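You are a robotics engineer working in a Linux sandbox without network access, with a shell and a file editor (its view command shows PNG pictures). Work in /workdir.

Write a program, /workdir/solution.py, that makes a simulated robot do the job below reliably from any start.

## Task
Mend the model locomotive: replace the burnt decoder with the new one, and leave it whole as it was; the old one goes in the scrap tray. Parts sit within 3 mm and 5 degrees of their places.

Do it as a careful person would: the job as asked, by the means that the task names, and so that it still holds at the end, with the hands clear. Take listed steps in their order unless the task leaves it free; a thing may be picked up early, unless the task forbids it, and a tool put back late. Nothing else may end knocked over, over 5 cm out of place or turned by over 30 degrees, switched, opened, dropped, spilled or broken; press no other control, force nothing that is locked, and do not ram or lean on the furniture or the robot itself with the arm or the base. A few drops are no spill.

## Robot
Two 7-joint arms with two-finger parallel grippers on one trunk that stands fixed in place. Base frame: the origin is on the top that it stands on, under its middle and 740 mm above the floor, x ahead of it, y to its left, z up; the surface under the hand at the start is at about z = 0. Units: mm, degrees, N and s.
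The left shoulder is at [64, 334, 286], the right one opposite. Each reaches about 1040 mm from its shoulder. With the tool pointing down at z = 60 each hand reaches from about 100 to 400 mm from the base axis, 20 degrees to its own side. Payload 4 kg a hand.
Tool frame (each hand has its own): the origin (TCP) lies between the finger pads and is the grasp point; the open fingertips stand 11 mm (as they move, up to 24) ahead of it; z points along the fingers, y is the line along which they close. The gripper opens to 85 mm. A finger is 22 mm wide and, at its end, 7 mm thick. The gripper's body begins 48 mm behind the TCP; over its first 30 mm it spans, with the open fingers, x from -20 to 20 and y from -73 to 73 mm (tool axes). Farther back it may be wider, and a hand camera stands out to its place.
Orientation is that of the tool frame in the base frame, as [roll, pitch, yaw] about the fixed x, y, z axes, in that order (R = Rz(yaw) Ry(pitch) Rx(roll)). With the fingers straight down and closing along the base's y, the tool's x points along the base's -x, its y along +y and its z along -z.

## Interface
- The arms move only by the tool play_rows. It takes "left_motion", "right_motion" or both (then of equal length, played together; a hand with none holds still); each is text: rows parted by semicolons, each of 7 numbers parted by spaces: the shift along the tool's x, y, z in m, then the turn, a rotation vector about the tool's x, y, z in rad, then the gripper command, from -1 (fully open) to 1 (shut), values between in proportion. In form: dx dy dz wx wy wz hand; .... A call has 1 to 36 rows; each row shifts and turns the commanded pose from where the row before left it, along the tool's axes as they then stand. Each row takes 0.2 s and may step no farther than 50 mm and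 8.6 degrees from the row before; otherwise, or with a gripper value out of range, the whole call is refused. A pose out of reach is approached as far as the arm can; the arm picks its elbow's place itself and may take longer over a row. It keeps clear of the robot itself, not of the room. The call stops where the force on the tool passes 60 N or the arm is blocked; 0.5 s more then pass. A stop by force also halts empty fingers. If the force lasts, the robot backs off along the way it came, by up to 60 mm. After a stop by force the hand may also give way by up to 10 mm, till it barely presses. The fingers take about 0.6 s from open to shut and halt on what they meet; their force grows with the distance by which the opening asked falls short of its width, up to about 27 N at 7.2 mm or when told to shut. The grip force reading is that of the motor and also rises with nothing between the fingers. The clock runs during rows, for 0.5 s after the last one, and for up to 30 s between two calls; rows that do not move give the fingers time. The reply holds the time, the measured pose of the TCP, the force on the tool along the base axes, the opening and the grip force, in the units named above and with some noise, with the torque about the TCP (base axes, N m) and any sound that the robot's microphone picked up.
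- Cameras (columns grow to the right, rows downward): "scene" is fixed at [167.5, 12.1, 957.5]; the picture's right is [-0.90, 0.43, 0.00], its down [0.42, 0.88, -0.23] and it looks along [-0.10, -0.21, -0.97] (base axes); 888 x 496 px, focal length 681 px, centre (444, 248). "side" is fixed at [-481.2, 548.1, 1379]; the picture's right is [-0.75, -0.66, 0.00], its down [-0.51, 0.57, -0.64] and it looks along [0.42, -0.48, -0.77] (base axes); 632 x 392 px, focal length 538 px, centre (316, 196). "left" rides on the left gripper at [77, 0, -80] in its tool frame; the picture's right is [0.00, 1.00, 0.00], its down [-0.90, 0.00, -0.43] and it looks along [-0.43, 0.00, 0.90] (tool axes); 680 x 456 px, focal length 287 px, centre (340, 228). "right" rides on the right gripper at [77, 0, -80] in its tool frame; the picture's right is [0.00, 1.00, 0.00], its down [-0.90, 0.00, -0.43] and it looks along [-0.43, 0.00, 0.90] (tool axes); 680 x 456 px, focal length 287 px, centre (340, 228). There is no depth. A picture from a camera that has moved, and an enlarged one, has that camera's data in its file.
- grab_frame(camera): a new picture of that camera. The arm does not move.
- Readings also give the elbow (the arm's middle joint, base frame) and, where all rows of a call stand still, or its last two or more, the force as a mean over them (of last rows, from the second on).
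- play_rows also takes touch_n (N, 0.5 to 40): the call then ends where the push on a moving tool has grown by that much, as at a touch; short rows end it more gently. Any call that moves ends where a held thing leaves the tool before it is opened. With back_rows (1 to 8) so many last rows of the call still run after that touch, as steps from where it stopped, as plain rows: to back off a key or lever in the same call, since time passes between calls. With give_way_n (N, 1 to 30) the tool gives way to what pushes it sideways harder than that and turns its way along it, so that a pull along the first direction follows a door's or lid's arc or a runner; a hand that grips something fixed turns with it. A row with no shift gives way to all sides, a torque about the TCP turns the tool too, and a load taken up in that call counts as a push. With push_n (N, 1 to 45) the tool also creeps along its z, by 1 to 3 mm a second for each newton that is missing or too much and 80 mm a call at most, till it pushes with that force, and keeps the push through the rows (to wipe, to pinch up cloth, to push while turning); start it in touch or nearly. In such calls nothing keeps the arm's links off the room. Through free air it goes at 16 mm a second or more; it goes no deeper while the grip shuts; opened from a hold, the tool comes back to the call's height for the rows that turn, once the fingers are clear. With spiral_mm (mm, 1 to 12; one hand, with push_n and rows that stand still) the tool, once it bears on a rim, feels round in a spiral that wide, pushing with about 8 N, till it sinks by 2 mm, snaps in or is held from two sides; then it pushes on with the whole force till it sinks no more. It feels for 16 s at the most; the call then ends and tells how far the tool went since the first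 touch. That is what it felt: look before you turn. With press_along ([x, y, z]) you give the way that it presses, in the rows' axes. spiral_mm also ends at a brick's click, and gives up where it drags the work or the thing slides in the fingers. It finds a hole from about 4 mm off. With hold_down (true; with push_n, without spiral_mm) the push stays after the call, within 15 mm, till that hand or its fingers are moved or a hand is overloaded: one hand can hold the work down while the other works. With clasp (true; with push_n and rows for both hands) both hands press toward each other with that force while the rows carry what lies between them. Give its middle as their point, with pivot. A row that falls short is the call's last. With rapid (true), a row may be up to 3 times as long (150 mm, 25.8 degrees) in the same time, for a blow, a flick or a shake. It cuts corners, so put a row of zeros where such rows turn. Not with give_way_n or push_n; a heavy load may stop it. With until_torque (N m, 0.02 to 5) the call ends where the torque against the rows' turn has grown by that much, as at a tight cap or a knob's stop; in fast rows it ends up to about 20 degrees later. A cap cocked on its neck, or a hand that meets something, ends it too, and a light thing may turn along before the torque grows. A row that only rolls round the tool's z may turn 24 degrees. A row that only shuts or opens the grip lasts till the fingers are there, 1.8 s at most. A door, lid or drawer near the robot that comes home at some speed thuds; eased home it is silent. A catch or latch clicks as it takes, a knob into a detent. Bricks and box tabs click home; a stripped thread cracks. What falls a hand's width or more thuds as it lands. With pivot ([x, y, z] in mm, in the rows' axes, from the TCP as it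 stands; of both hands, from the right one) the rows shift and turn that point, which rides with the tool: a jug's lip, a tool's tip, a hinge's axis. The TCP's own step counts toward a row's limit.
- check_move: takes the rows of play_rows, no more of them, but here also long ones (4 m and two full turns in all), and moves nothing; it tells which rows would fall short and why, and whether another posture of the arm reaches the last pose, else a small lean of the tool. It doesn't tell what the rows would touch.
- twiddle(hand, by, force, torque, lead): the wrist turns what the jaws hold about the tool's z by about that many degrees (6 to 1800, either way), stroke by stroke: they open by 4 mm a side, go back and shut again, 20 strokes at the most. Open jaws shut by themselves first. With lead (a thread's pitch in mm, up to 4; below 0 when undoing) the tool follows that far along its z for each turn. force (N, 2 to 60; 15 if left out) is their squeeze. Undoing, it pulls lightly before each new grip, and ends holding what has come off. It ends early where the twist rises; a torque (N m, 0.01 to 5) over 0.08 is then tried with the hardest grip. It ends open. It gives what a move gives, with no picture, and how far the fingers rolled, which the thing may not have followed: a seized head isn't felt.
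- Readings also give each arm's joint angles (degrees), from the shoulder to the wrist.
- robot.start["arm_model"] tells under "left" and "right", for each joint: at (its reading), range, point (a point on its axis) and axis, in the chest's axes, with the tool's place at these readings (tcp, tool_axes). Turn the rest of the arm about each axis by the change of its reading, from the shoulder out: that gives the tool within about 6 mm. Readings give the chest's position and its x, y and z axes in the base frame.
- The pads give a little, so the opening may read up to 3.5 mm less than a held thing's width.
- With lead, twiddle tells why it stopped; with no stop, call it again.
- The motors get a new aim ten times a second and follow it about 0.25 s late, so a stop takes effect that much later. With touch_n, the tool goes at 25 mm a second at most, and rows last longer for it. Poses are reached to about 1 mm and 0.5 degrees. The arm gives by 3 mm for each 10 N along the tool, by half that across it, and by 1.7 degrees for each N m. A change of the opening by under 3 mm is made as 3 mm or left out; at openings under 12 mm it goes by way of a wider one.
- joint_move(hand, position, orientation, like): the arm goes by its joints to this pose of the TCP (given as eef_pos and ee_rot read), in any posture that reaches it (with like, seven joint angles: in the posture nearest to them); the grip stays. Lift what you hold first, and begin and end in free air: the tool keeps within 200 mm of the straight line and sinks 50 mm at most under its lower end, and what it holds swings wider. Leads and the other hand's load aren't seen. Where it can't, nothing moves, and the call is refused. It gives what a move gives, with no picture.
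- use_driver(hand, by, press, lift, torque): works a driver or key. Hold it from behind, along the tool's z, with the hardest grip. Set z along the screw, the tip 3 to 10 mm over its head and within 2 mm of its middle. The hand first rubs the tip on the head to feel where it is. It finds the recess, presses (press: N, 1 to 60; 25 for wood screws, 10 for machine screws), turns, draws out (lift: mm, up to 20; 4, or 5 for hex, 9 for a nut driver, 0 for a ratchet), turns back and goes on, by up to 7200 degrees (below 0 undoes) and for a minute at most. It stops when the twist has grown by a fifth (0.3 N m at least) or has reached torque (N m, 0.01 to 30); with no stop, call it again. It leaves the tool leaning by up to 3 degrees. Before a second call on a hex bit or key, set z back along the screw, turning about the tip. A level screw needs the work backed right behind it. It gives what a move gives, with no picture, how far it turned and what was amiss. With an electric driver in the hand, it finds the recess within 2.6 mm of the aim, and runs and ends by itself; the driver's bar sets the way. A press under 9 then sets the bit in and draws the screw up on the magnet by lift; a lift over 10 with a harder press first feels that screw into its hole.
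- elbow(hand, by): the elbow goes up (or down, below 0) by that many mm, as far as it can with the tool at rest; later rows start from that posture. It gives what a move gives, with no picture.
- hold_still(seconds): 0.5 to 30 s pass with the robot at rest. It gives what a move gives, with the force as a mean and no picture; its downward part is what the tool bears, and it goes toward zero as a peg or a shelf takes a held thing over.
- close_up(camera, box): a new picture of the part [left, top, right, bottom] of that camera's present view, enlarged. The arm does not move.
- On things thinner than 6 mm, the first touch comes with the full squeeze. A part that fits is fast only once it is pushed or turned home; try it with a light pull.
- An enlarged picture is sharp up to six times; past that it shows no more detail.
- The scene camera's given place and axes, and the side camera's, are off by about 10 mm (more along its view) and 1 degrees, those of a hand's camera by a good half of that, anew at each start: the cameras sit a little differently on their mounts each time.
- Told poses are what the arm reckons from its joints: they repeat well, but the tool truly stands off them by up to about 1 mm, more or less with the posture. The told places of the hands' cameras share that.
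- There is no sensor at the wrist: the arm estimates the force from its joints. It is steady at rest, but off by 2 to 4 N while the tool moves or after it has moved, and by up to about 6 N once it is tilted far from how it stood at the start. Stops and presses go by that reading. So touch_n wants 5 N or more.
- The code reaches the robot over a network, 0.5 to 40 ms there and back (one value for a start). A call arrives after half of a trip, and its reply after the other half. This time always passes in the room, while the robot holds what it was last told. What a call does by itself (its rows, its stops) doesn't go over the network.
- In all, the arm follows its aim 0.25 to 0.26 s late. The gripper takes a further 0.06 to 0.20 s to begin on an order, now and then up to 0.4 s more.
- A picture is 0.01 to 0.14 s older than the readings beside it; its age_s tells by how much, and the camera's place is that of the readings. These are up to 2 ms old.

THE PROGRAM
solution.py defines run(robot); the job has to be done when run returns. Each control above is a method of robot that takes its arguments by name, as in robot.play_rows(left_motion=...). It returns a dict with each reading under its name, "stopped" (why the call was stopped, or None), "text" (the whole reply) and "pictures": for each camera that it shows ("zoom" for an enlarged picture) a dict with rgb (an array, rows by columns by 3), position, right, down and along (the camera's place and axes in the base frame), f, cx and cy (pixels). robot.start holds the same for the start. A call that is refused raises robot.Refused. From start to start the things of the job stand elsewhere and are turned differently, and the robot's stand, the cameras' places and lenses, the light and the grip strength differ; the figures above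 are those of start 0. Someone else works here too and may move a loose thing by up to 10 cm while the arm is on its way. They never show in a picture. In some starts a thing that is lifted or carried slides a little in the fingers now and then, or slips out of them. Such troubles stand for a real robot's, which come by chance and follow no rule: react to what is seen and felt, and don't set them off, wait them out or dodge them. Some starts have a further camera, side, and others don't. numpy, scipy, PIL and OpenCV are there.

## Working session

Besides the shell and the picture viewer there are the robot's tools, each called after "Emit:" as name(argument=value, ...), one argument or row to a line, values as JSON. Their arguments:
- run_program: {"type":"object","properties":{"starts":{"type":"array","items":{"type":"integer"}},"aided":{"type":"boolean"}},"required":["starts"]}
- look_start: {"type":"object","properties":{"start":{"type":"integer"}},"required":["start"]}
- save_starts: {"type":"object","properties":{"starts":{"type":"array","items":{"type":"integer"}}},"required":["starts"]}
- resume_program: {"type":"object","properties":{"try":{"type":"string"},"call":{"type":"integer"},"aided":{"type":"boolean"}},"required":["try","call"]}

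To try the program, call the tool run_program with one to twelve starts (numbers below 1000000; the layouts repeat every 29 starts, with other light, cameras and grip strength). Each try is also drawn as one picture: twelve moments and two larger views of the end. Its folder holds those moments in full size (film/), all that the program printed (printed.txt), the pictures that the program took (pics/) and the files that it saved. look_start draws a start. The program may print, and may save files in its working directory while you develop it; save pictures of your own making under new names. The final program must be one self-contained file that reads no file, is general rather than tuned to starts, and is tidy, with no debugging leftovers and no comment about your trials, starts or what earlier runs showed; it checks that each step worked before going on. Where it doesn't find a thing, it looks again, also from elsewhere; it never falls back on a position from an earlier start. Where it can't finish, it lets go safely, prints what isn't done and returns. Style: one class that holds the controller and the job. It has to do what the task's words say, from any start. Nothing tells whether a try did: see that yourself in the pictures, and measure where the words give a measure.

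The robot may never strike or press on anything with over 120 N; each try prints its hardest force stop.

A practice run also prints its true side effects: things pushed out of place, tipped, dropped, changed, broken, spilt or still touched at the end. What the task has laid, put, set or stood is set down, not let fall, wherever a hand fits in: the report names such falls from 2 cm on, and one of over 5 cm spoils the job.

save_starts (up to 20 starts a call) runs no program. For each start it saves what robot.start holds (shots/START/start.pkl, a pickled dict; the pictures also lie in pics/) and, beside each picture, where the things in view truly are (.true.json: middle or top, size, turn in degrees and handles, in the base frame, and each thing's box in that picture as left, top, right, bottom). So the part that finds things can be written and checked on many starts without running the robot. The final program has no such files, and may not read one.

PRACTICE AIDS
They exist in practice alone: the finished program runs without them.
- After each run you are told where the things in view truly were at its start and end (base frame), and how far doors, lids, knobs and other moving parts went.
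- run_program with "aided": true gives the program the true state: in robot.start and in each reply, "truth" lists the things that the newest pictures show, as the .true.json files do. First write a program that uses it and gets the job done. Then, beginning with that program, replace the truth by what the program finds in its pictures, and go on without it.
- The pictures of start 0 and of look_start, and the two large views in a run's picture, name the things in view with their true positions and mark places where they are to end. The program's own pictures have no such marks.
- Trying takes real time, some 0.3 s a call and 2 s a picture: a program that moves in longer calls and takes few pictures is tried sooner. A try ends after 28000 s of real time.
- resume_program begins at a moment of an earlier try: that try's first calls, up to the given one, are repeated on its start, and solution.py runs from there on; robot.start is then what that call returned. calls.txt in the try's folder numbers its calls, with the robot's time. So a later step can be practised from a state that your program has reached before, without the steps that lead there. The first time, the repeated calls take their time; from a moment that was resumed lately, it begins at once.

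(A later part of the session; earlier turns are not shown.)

```bash
cd /workdir && ls && cat col.py && cat s10.py
```

```text
base.py
col.py
dm.py
mos.py
pics
runs
s1.py
s10.py
s11.py
s2.py
s3.py
s4.py
s5.py
s6.py
s7.py
s8.py
s9.py
shots
solution.py
start0
summ.py
v
import numpy as np, cv2, pickle
from scipy.spatial.transform import Rotation as Rot

def unit(v): return np.asarray(v, float)/np.linalg.norm(v)
def rz(a): return Rot.from_euler('z', a, degrees=True).as_matrix()
def wrap(a): return (a + 180.) % 360. - 180.
def down(h, lean=0.): return Rot.from_euler('ZYX', [h, lean, 180], degrees=True).as_matrix()
SH = np.array([60., 330.])
def heading(p, R):
    b = np.degrees(np.arctan2(p[1]-SH[1], p[0]-SH[0]))
    return b + wrap(np.degrees(np.arctan2(R[1,1], R[0,1])) + 90 - b)
class Abort(Exception): pass
class Dev:
    def __init__(s, robot):
        s.r = robot; s.last = robot.start; s.g = {'left': -1., 'right': -1.}
        s.cmd = {h: s.pose(h) for h in s.g}; s.data = {}
    def pose(s, h='left'):
        return np.array(s.last[h+'_eef_pos'], float), Rot.from_euler('xyz', s.last[h+'_ee_rot'], degrees=True).as_matrix()
    def play(s, rows, h='left', **k):
        t = '; '.join(' '.join('%.7f' % v for v in r) for r in rows)
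        L = s.last = s.r.play_rows(**{h+'_motion': t}, **k)
        print('  ', h[0], L[h+'_eef_pos'], L[h+'_ee_rot'], 'F', L[h+'_wrist_force'], 'w', L[h+'_gripper_width'], 't', L['time_s'])
        l=['      > '+l[:200] for l in L['text'].split('\n') if not (l.startswith(('left_','right_','chest','time_s','left joints','right joints')))]
        if l: print('\n'.join(l))
        return L
    def go(s, p, R=None, h='left', step=40., astep=8., still=0, **k):
        p0, R0 = s.cmd[h]; p = np.array(p, float); R = R0 if R is None else R
        h0, h1 = heading(p0, R0), heading(p, R)
        if h == 'right': h1 = h0 + wrap(h1-h0)
        T0, T1 = rz(-h0) @ R0, rz(-h1) @ R
        rv = Rot.from_matrix(T0.T @ T1).as_rotvec()
        n = int(max(1, np.ceil(np.linalg.norm(p-p0)/step), np.ceil(np.hypot(h1-h0, np.degrees(np.linalg.norm(rv)))/astep)))
        Rs = [rz(h0+(h1-h0)*i/n) @ T0 @ Rot.from_rotvec(rv*i/n).as_matrix() for i in range(n+1)]
        rows = [[*(Rs[i].T @ (p-p0)/n/1000), *Rot.from_matrix(Rs[i].T @ Rs[i+1]).as_rotvec(), s.g[h]] for i in range(n)] + [[0]*6+[s.g[h]]]*still
        s.cmd[h] = (p, R)
        while rows:
            o = s.play(rows[:36], h, **k); rows = rows[36:]
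            if o['stopped'] or 'out of reach' in o['text']:
                s.cmd[h] = s.pose(h)
                if 'as much as was asked' not in o['text']: raise Abort()
                break
        return s.last
    def hand(s, w, h='left'):
        s.g[h] = float(np.clip(1 - 2*w/85., -1, 1))
        return s.play([[0]*6+[s.g[h]]], h)
    def pic(s, name, X=None, k=1, cam='left'):
        if X is None:
            o = s.r.grab_frame(camera=cam); p = o['pictures'][cam]
        else:
            P, R = s.pose(cam); d = R.T @ (np.array(X)-P) - [77,0,-80]
            z = d @ [-.4295,0,.9031]; u = np.array([340+286.6*d[1]/z, 228+286.6*(d @ [-.9031,0,-.4295])/z])
            w = np.array([340,228])/k; u = np.clip(u, w, np.array([680,456])-w)
            o = s.r.close_up(camera=cam, box=[int(round(v)) for v in (*(u-w), *(u+w))]); p = o['pictures']['zoom']
        s.data[name] = dict(pic=p, pos=s.last[cam+'_eef_pos'], rot=s.last[cam+'_ee_rot'], w=s.last[cam+'_gripper_width'], truth=o.get('truth'), o={a:b for a,b in s.last.items() if a not in('pictures','truth')})
        s.truth = getattr(s, 'truth', {})
        for t in o.get('truth') or []: s.truth[t['name']] = t
        return p
    def show(s, *keys):
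        print('        ', [(t['name'][-13:], t['centre'], t['yaw'], t['tilt'], t['foot_top_z']) for t in s.truth.values() if any(k in t['name'] for k in keys)])
    def dump(s): pickle.dump(s.data, open('data.pkl','wb'))
def run(robot):
    d = Dev(robot)
    try: job(d)
    except Abort: print('ABORT'); d.pic('ab'); d.show('shell','chassis','decoder')
    finally: d.dump()
def job(d):
    d.go([330,-450,460], down(180), 'right')
    o = d.last = d.r.elbow(hand='right', by=150); print(o['right_elbow'], o['right_joint angles'])
    d.go([455,-50,385], down(180))
    d.go([200,-150,400], down(180)); d.pic('o1'); d.pic('o1z', [170,-150,0], 1.6)
    d.show('new','tray','pad','leaflet')
    d.go([230,-220,230], down(180)); d.pic('c1', [180,-220,80], 2)
    d.go([190,-170,220], down(270)); d.pic('c2', [180,-220,80], 1.7); d.pic('o2')
    d.go([170,-100,380], down(270)); d.pic('o3')
    d.go([170,-100,380], down(360)); d.pic('o4')
    X = np.array(d.truth['new decoder']['centre'])
    for i, h in enumerate((300, 230)):
        R = down(h, -10)
        d.go(np.r_[np.clip(X[0],130,230), max(X[1]+20,-260), 210], R); d.pic('n%d'%i, X, 4)
    d.show('new')
    d.hand(55)
    d.go([180,-224,150], down(270)); d.pic('c3', [180,-235,80], 1.3)
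    d.go([180,-224,80], down(270), step=20, still=2); d.hand(0); d.pic('g1')
    d.go([180,-224,88], step=1.5); d.go([180,-224,118], step=10); d.pic('g2'); d.show('shell','chassis')
    if X[1] < -60: P, h = [175, 25], 360
    else: P, h = [180,-224], 270
    d.go([190,-60,135], down(300), step=25); d.go([190,-40,135], down(360), step=25); d.pic('g3'); d.show('shell','new')
    if X[1] < -60: d.go([175,25,118])
    if X[1] < -60:
        d.go([175,25,40], step=20); d.go([175,25,24], step=2, touch_n=5); d.hand(55); d.go([175,25,150]); d.pic('s1',[175,25,30],1.5); d.show('shell')
        d.go([180,-200,140], down(270)); d.pic('b1',[180,-240,60],2.5)
        d.hand(28)
        d.go([180,-240,110], down(270)); d.pic('b2',[180,-248,65],3)
        d.go([180,-240,86], step=10, still=2); d.pic('b3',[180,-246,68],3); d.hand(0)
        p,R = d.cmd['left']; piv = p+R@[0,0,26]; R2 = down(270,9); p2 = piv-R2@[0,0,26]
        d.go(p2, R2, astep=1.5); d.go(p2+[0,-1,8], step=0.7); d.go(p2+[0,-1,20], step=4); d.pic('b4',[180,-246,75],3); d.show('burnt','chassis')
        d.go([180,-200,110], down(270)); d.pic('b5',[180,-245,58],3)
        T = np.array(d.truth['scrap tray']['centre'])
        d.go([T[0]+10,T[1],110], down(330), step=25); d.pic('t1'); d.show('burnt','tray')
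        T = np.array(d.truth['scrap tray']['centre'])
        d.go([T[0]+10,T[1],45], step=20); d.go([T[0]+10,T[1],25], step=2, touch_n=5); d.hand(28); d.go([T[0]+10,T[1],140]); d.pic('t2',T,2); d.show('burnt','tray','new')
        d.hand(55); d.go([175,25,150], down(360)); d.pic('s2'); d.show('shell')
        S = d.truth['locomotive shell']['centre']
        d.go([S[0]+4,S[1],29], step=20, still=2); d.hand(0); d.go([175,25,135], step=20)
    d.go([190,-40,135], step=25); d.go([190,-60,135], down(300), step=25); d.go([180,-224,118], down(270), step=25); d.pic('g4'); d.show('shell','chassis','new')
    d.go([180,-224,95], step=10, still=2); d.pic('g5')
    for z in (88,84,80,76,72,68): d.go([180,-224,z], step=1.5, still=2)
    d.go([180,-224,79], step=3); d.hand(55); d.go([180,-224,200]); d.pic('e1'); d.show('shell','chassis','new','tray')
```

```bash
cd /workdir && cat summ.py dm.py mos.py && python summ.py | cut -c1-260 && nproc && free -g && python -c "import cv2,scipy,numpy;print(cv2.__version__,scipy.__version__,numpy.__version__)"
```

```text
import json,glob,pickle,numpy as np
for s in range(29):
    T={}
    for f in glob.glob(f'shots/{s}/pics/*.true.json'):
        for t in json.load(open(f))['things']: T[t['name']]=t
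    d=pickle.load(open(f'shots/{s}/start.pkl','rb'))
    print(s,list(d['pictures']),d['left_eef_pos'],d['left_ee_rot'],d['right_eef_pos'],d['right_ee_rot'],d['chest position'], d['pictures']['scene']['position'], d['pictures']['scene']['rgb'].shape, d['pictures']['scene']['f'],d['pictures']['right']['rgb'].shape, d['pictures']['right']['f'])
    for n in ['locomotive shell','locomotive chassis','new decoder','scrap tray','antistatic pad','locomotive leaflet']:
        t=T.get(n)
        if t: print('    ',n,t['centre'],t['size'],t['yaw'],t['foot_top_z'])
        else: print('    ',n,None)
    print('    ',[k for k in T if k not in ['locomotive shell','locomotive chassis','new decoder','scrap tray','antistatic pad','locomotive leaflet']])
import cv2,numpy as np,sys,pickle
# dm.py cols run:name run:name ...
cols=int(sys.argv[1]); a=[]; cache={}
for n in sys.argv[2:]:
    r,ks=n.split(':')
    if r not in cache: cache[r]=pickle.load(open(f'runs/{r}/data.pkl','rb'))
    for k in ks.split(','):
        im=cache[r][k]['pic']['rgb'][:,:,::-1]
        s=min(680/im.shape[1],456/im.shape[0]); im=cv2.resize(im,None,fx=s,fy=s,interpolation=cv2.INTER_AREA)
        o=np.zeros((456,680,3),np.uint8); o[:im.shape[0],:im.shape[1]]=im
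        cv2.putText(o,r+':'+k,(5,20),0,0.6,(0,255,255),2); a.append(o)
while len(a)%cols: a.append(a[0]*0)
cv2.imwrite('v/t.png',np.vstack([np.hstack(a[i:i+cols]) for i in range(0,len(a),cols)]))
import cv2,numpy as np,sys
R=sys.argv[1]; cols=int(sys.argv[2]); names=sys.argv[3:]
a=[]
for n in names:
    im=cv2.imread(R+'/'+n+'.png')
    s=min(680/im.shape[1],456/im.shape[0]); im=cv2.resize(im,None,fx=s,fy=s,interpolation=cv2.INTER_AREA)
    o=np.zeros((456,680,3),np.uint8); o[:im.shape[0],:im.shape[1]]=im
    cv2.putText(o,n,(5,20),0,0.6,(0,255,255),2); a.append(o)
while len(a)%cols: a.append(a[0]*0)
cv2.imwrite('v/t.png',np.vstack([np.hstack(a[i:i+cols]) for i in range(0,len(a),cols)]))
0 ['scene', 'right', 'left', 'side'] [452.6, -79.8, 320.4] [-180.0, 0.0, -180.0] [283.2, -361.9, 318.4] [180.0, 0.0, 179.9] [0.0, 0.1, 285.9] [167.5  12.1 957.5] (496, 888, 3) 681.4 (456, 680, 3) 286.6
     locomotive shell [180.0, -220.0, 79.0] [131.0, 56.0, 57.0] -90.0 [51.0, 108.0]
     locomotive chassis [180.0, -220.0, 46.0] [167.0, 56.0, 54.0] -90.0 [19.0, 73.0]
     new decoder [272.0, -247.0, 10.0] [30.0, 18.0, 20.0] 47.0 [0.0, 20.0]
     scrap tray [91.0, -194.0, 11.0] [85.0, 75.0, 22.0] 78.0 [0.0, 22.0]
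     antistatic pad [160.0, -55.0, 6.0] [60.0, 44.0, 12.0] -90.0 [0.0, 12.0]
     locomotive leaflet [407.0, -227.0, 133.0] [420.0, 193.0, 265.0] -88.0 [0.0, 265.0]
     ['scrap', 'wiring chart', 'blue plug']
1 ['scene', 'right', 'left', 'side'] [459.2, -19.1, 382.4] [180.0, 0.0, -180.0] [436.2, -450.8, 292.2] [180.0, 0.0, 179.9] [-0.1, 0.0, 285.8] [ 121.8  -91.6 1032.8] (496, 888, 3) 681.4 (456, 680, 3) 286.6
     locomotive shell [180.0, -220.0, 79.0] [131.0, 56.0, 57.0] -90.0 [51.0, 108.0]
     locomotive chassis [180.0, -220.0, 46.0] [167.0, 56.0, 54.0] -90.0 [19.0, 73.0]
     new decoder [127.0, 38.0, 10.0] [30.0, 18.0, 20.0] -121.0 [0.0, 20.0]
     scrap tray None
     antistatic pad None
     locomotive leaflet [380.0, -165.0, 133.0] [420.0, 193.0, 265.0] -80.0 [0.0, 265.0]
     ['scrap', 'wiring chart']
2 ['scene', 'right', 'left', 'side'] [455.9, -59.3, 382.4] [-180.0, 0.0, -180.0] [300.7, -452.5, 363.3] [-180.0, 0.0, -180.0] [-0.0, 0.1, 285.8] [-140.1 -134.2  995.5] (496, 888, 3) 657.9 (456, 680, 3) 286.6
     locomotive shell [180.0, -220.0, 79.0] [131.0, 56.0, 57.0] -90.0 [51.0, 108.0]
     locomotive chassis [180.0, -220.0, 46.0] [167.0, 56.0, 54.0] -90.0 [19.0, 73.0]
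     new decoder [249.0, -224.0, 10.0] [30.0, 18.0, 20.0] 11.0 [0.0, 20.0]
     scrap tray None
     antistatic pad None
     locomotive leaflet [397.0, -226.0, 133.0] [420.0, 193.0, 265.0] -90.0 [0.0, 265.0]
     ['scrap']
3 ['scene', 'right', 'left', 'side'] [459.7, -13.4, 360.4] [-180.0, 0.0, 180.0] [256.5, -381.9, 341.1] [179.9, -0.1, -179.8] [0.0, 0.0, 285.7] [ 226.4 -143.3 1035.9] (496, 888, 3) 681.4 (456, 680, 3) 286.6
     locomotive shell [180.0, -219.0, 79.0] [131.0, 56.0, 57.0] -90.0 [51.0, 108.0]
     locomotive chassis [180.0, -220.0, 46.0] [167.0, 56.0, 54.0] -90.0 [19.0, 73.0]
     new decoder [257.0, -24.0, 10.0] [30.0, 18.0, 20.0] 34.0 [0.0, 20.0]
     scrap tray [81.0, -152.0, 11.0] [85.0, 75.0, 22.0] -1.0 [0.0, 22.0]
     antistatic pad None
     locomotive leaflet [406.0, -279.0, 133.0] [420.0, 193.0, 265.0] -83.0 [0.0, 265.0]
     ['scrap', 'wiring chart']
4 ['scene', 'right', 'left', 'side'] [455.6, -63.8, 373.3] [-180.0, 0.0, -180.0] [350.1, -462.2, 319.1] [179.9, 0.1, -179.9] [0.2, 0.1, 285.7] [-170.4 -140.1  973.6] (496, 888, 3) 620.5 (456, 680, 3) 286.6
     locomotive shell [180.0, -220.0, 79.0] [131.0, 56.0, 57.0] -90.0 [51.0, 108.0]
     locomotive chassis [180.0, -220.0, 46.0] [167.0, 56.0, 54.0] -90.0 [19.0, 73.0]
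     new decoder [280.0, -278.0, 10.0] [30.0, 18.0, 20.0] 179.0 [0.0, 20.0]
     scrap tray None
     antistatic pad None
     locomotive leaflet [429.0, -170.0, 133.0] [420.0, 193.0, 265.0] -90.0 [0.0, 265.0]
     ['scrap']
5 ['scene', 'right', 'left', 'side'] [456.5, -54.7, 382.1] [180.0, 0.0, -180.0] [274.2, -369.5, 288.3] [180.0, 0.0, 179.9] [0.0, -0.1, 285.8] [ 43.8  85.5 975.2] (496, 888, 3) 681.4 (456, 680, 3) 286.6
     locomotive shell [180.0, -220.0, 79.0] [131.0, 56.0, 57.0] -90.0 [51.0, 108.0]
     locomotive chassis [180.0, -220.0, 46.0] [167.0, 56.0, 54.0] -90.0 [19.0, 73.0]
     new decoder [228.0, -9.0, 10.0] [30.0, 18.0, 20.0] 64.0 [0.0, 20.0]
     scrap tray [63.0, -155.0, 11.0] [85.0, 75.0, 22.0] -120.0 [0.0, 22.0]
     antistatic pad [160.0, -55.0, 6.0] [60.0, 44.0, 12.0] -90.0 [0.0, 12.0]
     locomotive leaflet [387.0, -288.0, 133.0] [420.0, 193.0, 265.0] -95.0 [0.0, 265.0]
     ['scrap', 'wiring chart']
6 ['scene', 'right', 'left', 'side'] [459.8, -7.4, 382.5] [-180.0, 0.0, -180.0] [293.1, -457.6, 377.6] [-179.9, 0.0, 179.9] [0.0, -0.2, 285.6] [-308.  -311.1 1344. ] (496, 888, 3) 649.9 (456, 680, 3) 286.6
     locomotive shell [180.0, -220.0, 79.0] [131.0, 56.0, 57.0] -90.0 [51.0, 108.0]
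     locomotive chassis [180.0, -220.0, 46.0] [167.0, 56.0, 54.0] -90.0 [19.0, 73.0]
     new decoder [41.0, -241.0, 10.0] [30.0, 18.0, 20.0] 47.0 [0.0, 20.0]
     scrap tray None
     antistatic pad None
     locomotive leaflet [411.0, -259.0, 133.0] [420.0, 193.0, 265.0] -86.0 [0.0, 265.0]
     ['scrap', 'wiring chart']
7 ['scene', 'right', 'left', 'side'] [453.9, -72.1, 382.3] [180.0, 0.0, 179.9] [336.1, -427.3, 370.1] [-180.0, 0.1, -180.0] [0.1, -0.1, 285.7] [-162.4 -112.9  961.7] (496, 888, 3) 455.6 (456, 680, 3) 286.6
     locomotive shell [180.0, -220.0, 79.0] [131.0, 56.0, 57.0] -90.0 [51.0, 108.0]
     locomotive chassis [180.0, -220.0, 46.0] [167.0, 56.0, 54.0] -90.0 [19.0, 73.0]
     new decoder [179.0, 19.0, 10.0] [30.0, 18.0, 20.0] -151.0 [0.0, 20.0]
     scrap tray None
     antistatic pad None
     locomotive leaflet [331.0, -276.0, 133.0] [420.0, 193.0, 265.0] -90.0 [0.0, 265.0]
     ['scrap']
8 ['scene', 'right', 'left', 'side'] [459.4, -10.3, 382.3] [-180.0, 0.0, 179.9] [290.4, -357.5, 301.9] [179.9, 0.2, 179.9] [-0.0, -0.1, 285.8] [ 378.3   69.9 1346. ] (496, 888, 3) 681.4 (456, 680, 3) 286.6
     locomotive shell [180.0, -220.0, 79.0] [131.0, 56.0, 57.0] -90.0 [51.0, 108.0]
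     locomotive chassis [180.0, -220.0, 46.0] [167.0, 56.0, 54.0] -90.0 [19.0, 73.0]
     new decoder [245.0, -342.0, 10.0] [30.0, 18.0, 20.0] -95.0 [0.0, 20.0]
     scrap tray [72.0, -115.0, 11.0] [85.0, 75.0, 22.0] 13.0 [0.0, 22.0]
     antistatic pad [160.0, -55.0, 6.0] [60.0, 44.0, 12.0] -90.0 [0.0, 12.0]
     locomotive leaflet [418.0, -267.0, 133.0] [420.0, 193.0, 265.0] -86.0 [0.0, 265.0]
     ['scrap', 'wiring chart']
9 ['scene', 'right', 'left', 'side'] [453.9, -70.8, 382.5] [180.0, 0.0, 179.9] [341.1, -422.8, 377.4] [-180.0, -0.1, 179.9] [-0.1, 0.1, 285.8] [  59.8 -161.6 1028.3] (496, 888, 3) 413.3 (456, 680, 3) 286.6
     locomotive shell [180.0, -220.0, 79.0] [131.0, 56.0, 57.0] -90.0 [51.0, 108.0]
     locomotive chassis [180.0, -220.0, 46.0] [167.0, 56.0, 54.0] -90.0 [19.0, 73.0]
     new decoder [255.0, -52.0, 10.0] [30.0, 18.0, 20.0] -145.0 [0.0, 20.0]
     scrap tray None
     antistatic pad None
     locomotive leaflet [405.0, -237.0, 133.0] [420.0, 193.0, 265.0] -94.0 [0.0, 265.0]
     ['scrap']
10 ['scene', 'right', 'left', 'side'] [456.8, -49.4, 382.3] [180.0, -0.1, 180.0] [414.7, -470.9, 381.3] [-179.9, 0.0, 179.9] [-0.2, 0.0, 285.8] [-344.1 -318.6 1319.6] (496, 888, 3) 681.4 (456, 680, 3) 286.6
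     locomotive shell [180.0, -220.0, 79.0] [131.0, 56.0, 57.0] -90.0 [51.0, 108.0]
     locomotive chassis None
     new decoder [47.0, -76.0, 10.0] [30.0, 18.0, 20.0] -96.0 [0.0, 20.0]
     scrap tray None
     antistatic pad None
     locomotive leaflet [373.0, -280.0, 133.0] [420.0, 193.0, 265.0] -88.0 [0.0, 265.0]
     ['scrap', 'wiring chart']
11 ['scene', 'right', 'left', 'side'] [453.7, -73.9, 382.5] [-180.0, 0.0, -180.0] [254.6, -382.7, 312.8] [179.9, 0.0, -180.0] [0.2, 0.0, 285.8] [ 196.4 -143.5 1023.1] (496, 888, 3) 681.4 (456, 680, 3) 286.6
     locomotive shell [180.0, -219.0, 79.0] [131.0, 56.0, 57.0] -90.0 [51.0, 108.0]
     locomotive chassis [180.0, -220.0, 46.0] [167.0, 56.0, 54.0] -90.0 [19.0, 73.0]
     new decoder [229.0, -81.0, 10.0] [30.0, 18.0, 20.0] -14.0 [0.0, 20.0]
     scrap tray [87.0, -166.0, 11.0] [85.0, 75.0, 22.0] -66.0 [0.0, 22.0]
     antistatic pad None
     locomotive leaflet [408.0, -266.0, 133.0] [420.0, 193.0, 265.0] -83.0 [0.0, 265.0]
     ['scrap']
12 ['scene', 'right', 'left', 'side'] [459.4, -14.5, 381.7] [180.0, -0.1, 179.9] [417.7, -466.9, 367.3] [-180.0, 0.0, -180.0] [-0.0, 0.1, 285.7] [-121.8 -222.6 1387.5] (496, 888, 3) 641.1 (456, 680, 3) 286.6
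     locomotive shell [180.0, -220.0, 79.0] [131.0, 56.0, 57.0] -90.0 [51.0, 108.0]
     locomotive chassis None
     new decoder [202.0, -92.0, 10.0] [30.0, 18.0, 20.0] -51.0 [0.0, 20.0]
     scrap tray None
     antistatic pad None
     locomotive leaflet [359.0, -312.0, 133.0] [420.0, 193.0, 265.0] -89.0 [0.0, 265.0]
     ['scrap', 'wiring chart']
13 ['scene', 'right', 'left', 'side'] [456.0, -58.5, 382.5] [-180.0, 0.0, 180.0] [282.7, -362.5, 353.6] [179.9, 0.1, -180.0] [-0.1, -0.1, 285.9] [ 212.1  -61.1 1018.1] (496, 888, 3) 681.4 (456, 680, 3) 286.6
     locomotive shell [180.0, -219.0, 79.0] [131.0, 56.0, 57.0] -90.0 [51.0, 108.0]
     locomotive chassis [180.0, -220.0, 46.0] [167.0, 56.0, 54.0] -90.0 [19.0, 73.0]
     new decoder [254.0, -288.0, 10.0] [30.0, 18.0, 20.0] 112.0 [0.0, 20.0]
     scrap tray None
     antistatic pad None
     locomotive leaflet [415.0, -275.0, 133.0] [420.0, 193.0, 265.0] -93.0 [0.0, 265.0]
     ['scrap']
14 ['scene', 'right', 'left', 'side'] [458.3, -38.0, 366.0] [180.0, 0.0, -180.0] [427.2, -459.3, 379.4] [180.0, 0.0, 180.0] [-0.1, 0.3, 285.8] [ 272.1 -148.2 1042.4] (496, 888, 3) 670.2 (456, 680, 3) 286.6
     locomotive shell [180.0, -220.0, 79.0] [131.0, 56.0, 57.0] -90.0 [51.0, 108.0]
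     locomotive chassis None
     new decoder [42.0, -239.0, 10.0] [30.0, 18.0, 20.0] 141.0 [0.0, 20.0]
     scrap tray None
     antistatic pad None
     locomotive leaflet [381.0, -215.0, 133.0] [420.0, 193.0, 265.0] -87.0 [0.0, 265.0]
     ['scrap', 'wiring chart']
15 ['scene', 'right', 'left', 'side'] [459.8, -3.4, 367.7] [180.0, 0.0, -180.0] [401.3, -438.2, 297.5] [-180.0, 0.0, 179.9] [-0.1, 0.0, 286.0] [ 185.2   26.6 1017.7] (496, 888, 3) 681.4 (456, 680, 3) 286.6
     locomotive shell [180.0, -220.0, 79.0] [131.0, 56.0, 57.0] -90.0 [51.0, 108.0]
     locomotive chassis [180.0, -220.0, 46.0] [167.0, 56.0, 54.0] -90.0 [19.0, 73.0]
     new decoder [98.0, -66.0, 10.0] [30.0, 18.0, 20.0] 88.0 [0.0, 20.0]
     scrap tray None
     antistatic pad None
     locomotive leaflet [406.0, -173.0, 133.0] [420.0, 193.0, 265.0] -89.0 [0.0, 265.0]
     ['scrap', 'wiring chart']
16 ['scene', 'right', 'left', 'side'] [458.5, -39.5, 364.7] [-180.0, 0.0, 180.0] [288.7, -358.1, 294.1] [-180.0, 0.0, 179.9] [-0.1, 0.2, 286.0] [102.  104.  968.6] (496, 888, 3) 681.4 (456, 680, 3) 286.6
     locomotive shell [180.0, -220.0, 79.0] [131.0, 56.0, 57.0] -90.0 [51.0, 108.0]
     locomotive chassis [180.0, -220.0, 46.0] [167.0, 56.0, 54.0] -90.0 [19.0, 73.0]
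     new decoder [134.0, -8.0, 8.0] [30.0, 18.0, 20.0] -116.0 [-5.0, 22.0]
     scrap tray [66.0, -175.0, 11.0] [85.0, 75.0, 22.0] -88.0 [0.0, 22.0]
     antistatic pad [176.0, -34.0, 6.0] [60.0, 44.0, 12.0] -76.0 [0.0, 12.0]
     locomotive leaflet [355.0, -241.0, 133.0] [420.0, 193.0, 265.0] -98.0 [0.0, 265.0]
     ['scrap', 'wiring chart']
17 ['scene', 'right', 'left', 'side'] [457.2, -51.4, 367.1] [-180.0, 0.0, 180.0] [368.5, -450.0, 349.3] [-180.0, 0.0, -180.0] [0.1, -0.0, 285.8] [-124.8  -77.1  985.1] (496, 888, 3) 500.8 (456, 680, 3) 286.6
     locomotive shell [180.0, -220.0, 79.0] [131.0, 56.0, 57.0] -90.0 [51.0, 108.0]
     locomotive chassis [180.0, -220.0, 46.0] [167.0, 56.0, 54.0] -90.0 [19.0, 73.0]
     new decoder [257.0, -197.0, 10.0] [30.0, 18.0, 20.0] -23.0 [0.0, 20.0]
     scrap tray None
     antistatic pad None
     locomotive leaflet [400.0, -289.0, 133.0] [420.0, 193.0, 265.0] -88.0 [0.0, 265.0]
     ['scrap', 'wiring chart']
18 ['scene', 'right', 'left', 'side'] [459.7, -18.6, 382.3] [180.0, 0.0, 180.0] [297.1, -455.0, 284.1] [-180.0, 0.0, 179.9] [0.0, -0.0, 285.7] [ 229.1   -1.5 1022.4] (496, 888, 3) 681.4 (456, 680, 3) 286.6
     locomotive shell [180.0, -220.0, 79.0] [131.0, 56.0, 57.0] -90.0 [51.0, 108.0]
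     locomotive chassis [180.0, -220.0, 46.0] [167.0, 56.0, 54.0] -90.0 [19.0, 73.0]
     new decoder [244.0, -43.0, 10.0] [30.0, 18.0, 20.0] -99.0 [0.0, 20.0]
     scrap tray None
     antistatic pad None
     locomotive leaflet [412.0, -281.0, 133.0] [420.0, 193.0, 265.0] -86.0 [0.0, 265.0]
     ['scrap', 'wiring chart']
19 ['scene', 'right', 'left', 'side'] [458.5, -37.2, 382.4] [180.0, 0.0, -180.0] [411.7, -472.8, 378.2] [-180.0, 0.0, -180.0] [-0.0, -0.0, 285.8] [ -66.5 -305.9 1023.2] (496, 888, 3) 445.9 (456, 680, 3) 286.6
     locomotive shell [180.0, -220.0, 79.0] [131.0, 56.0, 57.0] -90.0 [51.0, 108.0]
     locomotive chassis None
     new decoder [151.0, -94.0, 15.0] [30.0, 18.0, 20.0] 57.0 [5.0, 25.0]
     scrap tray None
     antistatic pad None
     locomotive leaflet [403.0, -279.0, 133.0] [420.0, 193.0, 265.0] -85.0 [0.0, 265.0]
     ['scrap', 'wiring chart']
20 ['scene', 'right', 'left', 'side'] [459.5, -18.6, 377.8] [179.9, -0.1, -180.0] [267.3, -373.8, 290.6] [-179.9, -0.1, -179.9] [-0.1, -0.2, 285.7] [  4.6  42.2 990.2] (496, 888, 3) 681.4 (456, 680, 3) 286.6
     locomotive shell [180.0, -219.0, 79.0] [131.0, 56.0, 57.0] -90.0 [51.0, 108.0]
     locomotive chassis [180.0, -220.0, 46.0] [167.0, 56.0, 54.0] -90.0 [19.0, 73.0]
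     new decoder [220.0, -34.0, 10.0] [30.0, 18.0, 20.0] -7.0 [0.0, 20.0]
     scrap tray [80.0, -215.0, 11.0] [85.0, 75.0, 22.0] -22.0 [0.0, 22.0]
     antistatic pad [160.0, -55.0, 6.0] [60.0, 44.0, 12.0] -90.0 [0.0, 12.0]
     locomotive leaflet [405.0, -231.0, 133.0] [420.0, 193.0, 265.0] -82.0 [0.0, 265.0]
     ['scrap', 'wiring chart']
21 ['scene', 'right', 'left', 'side'] [459.0, -33.5, 382.0] [-180.0, 0.1, 179.9] [429.8, -457.7, 289.7] [180.0, 0.1, 179.9] [-0.0, -0.0, 285.8] [-132.2 -118.7 1007.2] (496, 888, 3) 634.9 (456, 680, 3) 286.6
     locomotive shell [180.0, -220.0, 79.0] [131.0, 56.0, 57.0] -90.0 [51.0, 108.0]
     locomotive chassis [180.0, -220.0, 46.0] [167.0, 56.0, 54.0] -90.0 [19.0, 73.0]
     new decoder [236.0, -132.0, 10.0] [30.0, 18.0, 20.0] 66.0 [0.0, 20.0]
     scrap tray None
     antistatic pad None
     locomotive leaflet [407.0, -174.0, 133.0] [420.0, 193.0, 265.0] -86.0 [0.0, 265.0]
     ['scrap', 'wiring chart']
22 ['scene', 'right', 'left', 'side'] [453.4, -77.0, 338.6] [-179.9, 0.1, 179.9] [300.3, -348.2, 328.5] [179.9, 0.0, 179.9] [0.1, -0.1, 285.9] [150.2 101.5 944.3] (496, 888, 3) 681.4 (456, 680, 3) 286.6
     locomotive shell [180.0, -220.0, 79.0] [131.0, 56.0, 57.0] -90.0 [51.0, 108.0]
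     locomotive chassis [180.0, -220.0, 46.0] [167.0, 56.0, 54.0] -90.0 [19.0, 73.0]
     new decoder [258.0, -261.0, 10.0] [30.0, 18.0, 20.0] -153.0 [0.0, 20.0]
     scrap tray None
     antistatic pad [160.0, -55.0, 6.0] [60.0, 44.0, 12.0] -90.0 [0.0, 12.0]
     locomotive leaflet [415.0, -234.0, 133.0] [420.0, 193.0, 265.0] -95.0 [0.0, 265.0]
     ['scrap', 'wiring chart']
23 ['scene', 'right', 'left', 'side'] [459.3, -7.9, 374.7] [-180.0, -0.1, 180.0] [410.9, -455.2, 376.4] [-179.9, 0.1, -180.0] [0.2, 0.0, 285.9] [  85.5    2.3 1025.9] (496, 888, 3) 656.3 (456, 680, 3) 286.6
     locomotive shell [180.0, -220.0, 79.0] [131.0, 56.0, 57.0] -90.0 [51.0, 108.0]
     locomotive chassis None
     new decoder [226.0, -75.0, 10.0] [30.0, 18.0, 20.0] -133.0 [0.0, 20.0]
     scrap tray None
     antistatic pad None
     locomotive leaflet [386.0, -172.0, 133.0] [420.0, 193.0, 265.0] -89.0 [0.0, 265.0]
     ['scrap', 'wiring chart']
24 ['scene', 'right', 'left', 'side'] [454.7, -67.7, 381.4] [180.0, -0.1, -180.0] [262.5, -377.4, 366.3] [180.0, 0.0, 180.0] [0.1, 0.1, 285.7] [ 184.4  -36.8 1361.8] (496, 888, 3) 681.4 (456, 680, 3) 286.6
     locomotive shell [180.0, -219.0, 79.0] [131.0, 56.0, 57.0] -90.0 [51.0, 108.0]
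     locomotive chassis [180.0, -220.0, 46.0] [167.0, 56.0, 54.0] -90.0 [19.0, 73.0]
     new decoder [86.0, -48.0, 10.0] [30.0, 18.0, 20.0] -37.0 [0.0, 20.0]
     scrap tray None
     antistatic pad None
     locomotive leaflet [343.0, -166.0, 133.0] [420.0, 193.0, 265.0] -89.0 [0.0, 265.0]
     ['scrap']
25 ['scene', 'right', 'left', 'side'] [451.5, -86.5, 329.5] [180.0, 0.0, -180.0] [434.9, -451.5, 297.4] [179.9, 0.0, 179.9] [-0.0, -0.0, 286.0] [ -71.8 -167.6  967.3] (496, 888, 3) 601.2 (456, 680, 3) 286.6
     locomotive shell [180.0, -220.0, 79.0] [131.0, 56.0, 57.0] -90.0 [51.0, 108.0]
     locomotive chassis [180.0, -220.0, 46.0] [167.0, 56.0, 54.0] -90.0 [19.0, 73.0]
     new decoder [250.0, -215.0, 10.0] [30.0, 18.0, 20.0] -155.0 [0.0, 20.0]
     scrap tray None
     antistatic pad [160.0, -55.0, 6.0] [60.0, 44.0, 12.0] -90.0 [0.0, 12.0]
     locomotive leaflet [398.0, -195.0, 133.0] [420.0, 193.0, 265.0] -92.0 [0.0, 265.0]
     ['scrap', 'wiring chart']
26 ['scene', 'right', 'left', 'side'] [453.4, -78.1, 367.7] [-179.9, 0.0, -180.0] [262.1, -377.5, 348.6] [180.0, 0.0, 180.0] [-0.1, 0.1, 285.6] [ 97.   40.1 970. ] (496, 888, 3) 681.4 (456, 680, 3) 286.6
     locomotive shell [180.0, -219.0, 79.0] [131.0, 56.0, 57.0] -90.0 [51.0, 108.0]
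     locomotive chassis [180.0, -220.0, 46.0] [167.0, 56.0, 54.0] -90.0 [19.0, 73.0]
     new decoder [260.0, -33.0, 10.0] [30.0, 18.0, 20.0] -150.0 [0.0, 20.0]
     scrap tray [83.0, -209.0, 11.0] [85.0, 75.0, 22.0] -54.0 [0.0, 22.0]
     antistatic pad None
     locomotive leaflet [386.0, -294.0, 133.0] [420.0, 193.0, 265.0] -94.0 [0.0, 265.0]
     ['scrap']
27 ['scene', 'right', 'left', 'side'] [455.3, -64.7, 382.3] [180.0, 0.0, 180.0] [410.8, -473.3, 314.3] [180.0, 0.0, 179.9] [0.0, 0.1, 286.0] [  39.6 -198.3 1037.9] (496, 888, 3) 446.5 (456, 680, 3) 286.6
     locomotive shell [180.0, -220.0, 79.0] [131.0, 56.0, 57.0] -90.0 [51.0, 108.0]
     locomotive chassis [180.0, -220.0, 46.0] [167.0, 56.0, 54.0] -90.0 [19.0, 73.0]
     new decoder [214.0, -71.0, 10.0] [30.0, 18.0, 20.0] -116.0 [0.0, 20.0]
     scrap tray None
     antistatic pad None
     locomotive leaflet [390.0, -240.0, 133.0] [420.0, 193.0, 265.0] -84.0 [0.0, 265.0]
     ['scrap']
28 ['scene', 'right', 'left', 'side'] [459.4, -17.2, 364.2] [180.0, 0.0, -180.0] [350.6, -415.2, 343.4] [-180.0, 0.0, 180.0] [-0.2, -0.0, 285.7] [327.3 -66.5 994.7] (496, 888, 3) 681.4 (456, 680, 3) 286.6
     locomotive shell [180.0, -220.0, 79.0] [131.0, 56.0, 57.0] -90.0 [51.0, 108.0]
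     locomotive chassis [180.0, -220.0, 46.0] [167.0, 56.0, 54.0] -90.0 [19.0, 73.0]
     new decoder [162.0, 26.0, 10.0] [30.0, 18.0, 20.0] -159.0 [0.0, 20.0]
     scrap tray None
     antistatic pad None
     locomotive leaflet [345.0, -223.0, 133.0] [420.0, 193.0, 265.0] -95.0 [0.0, 265.0]
     ['scrap', 'wiring chart']
2
               total        used        free      shared  buff/cache   available
Mem:               3           0           2           0           0           3
Swap:              0           0           0
4.12.0 1.16.1 2.3.5
```

```bash
cd /workdir && python dm.py 3 014_start7:o1,o1z,c1,c2,o2,o3,o4,n0,n1
```

```text
(no output)
```

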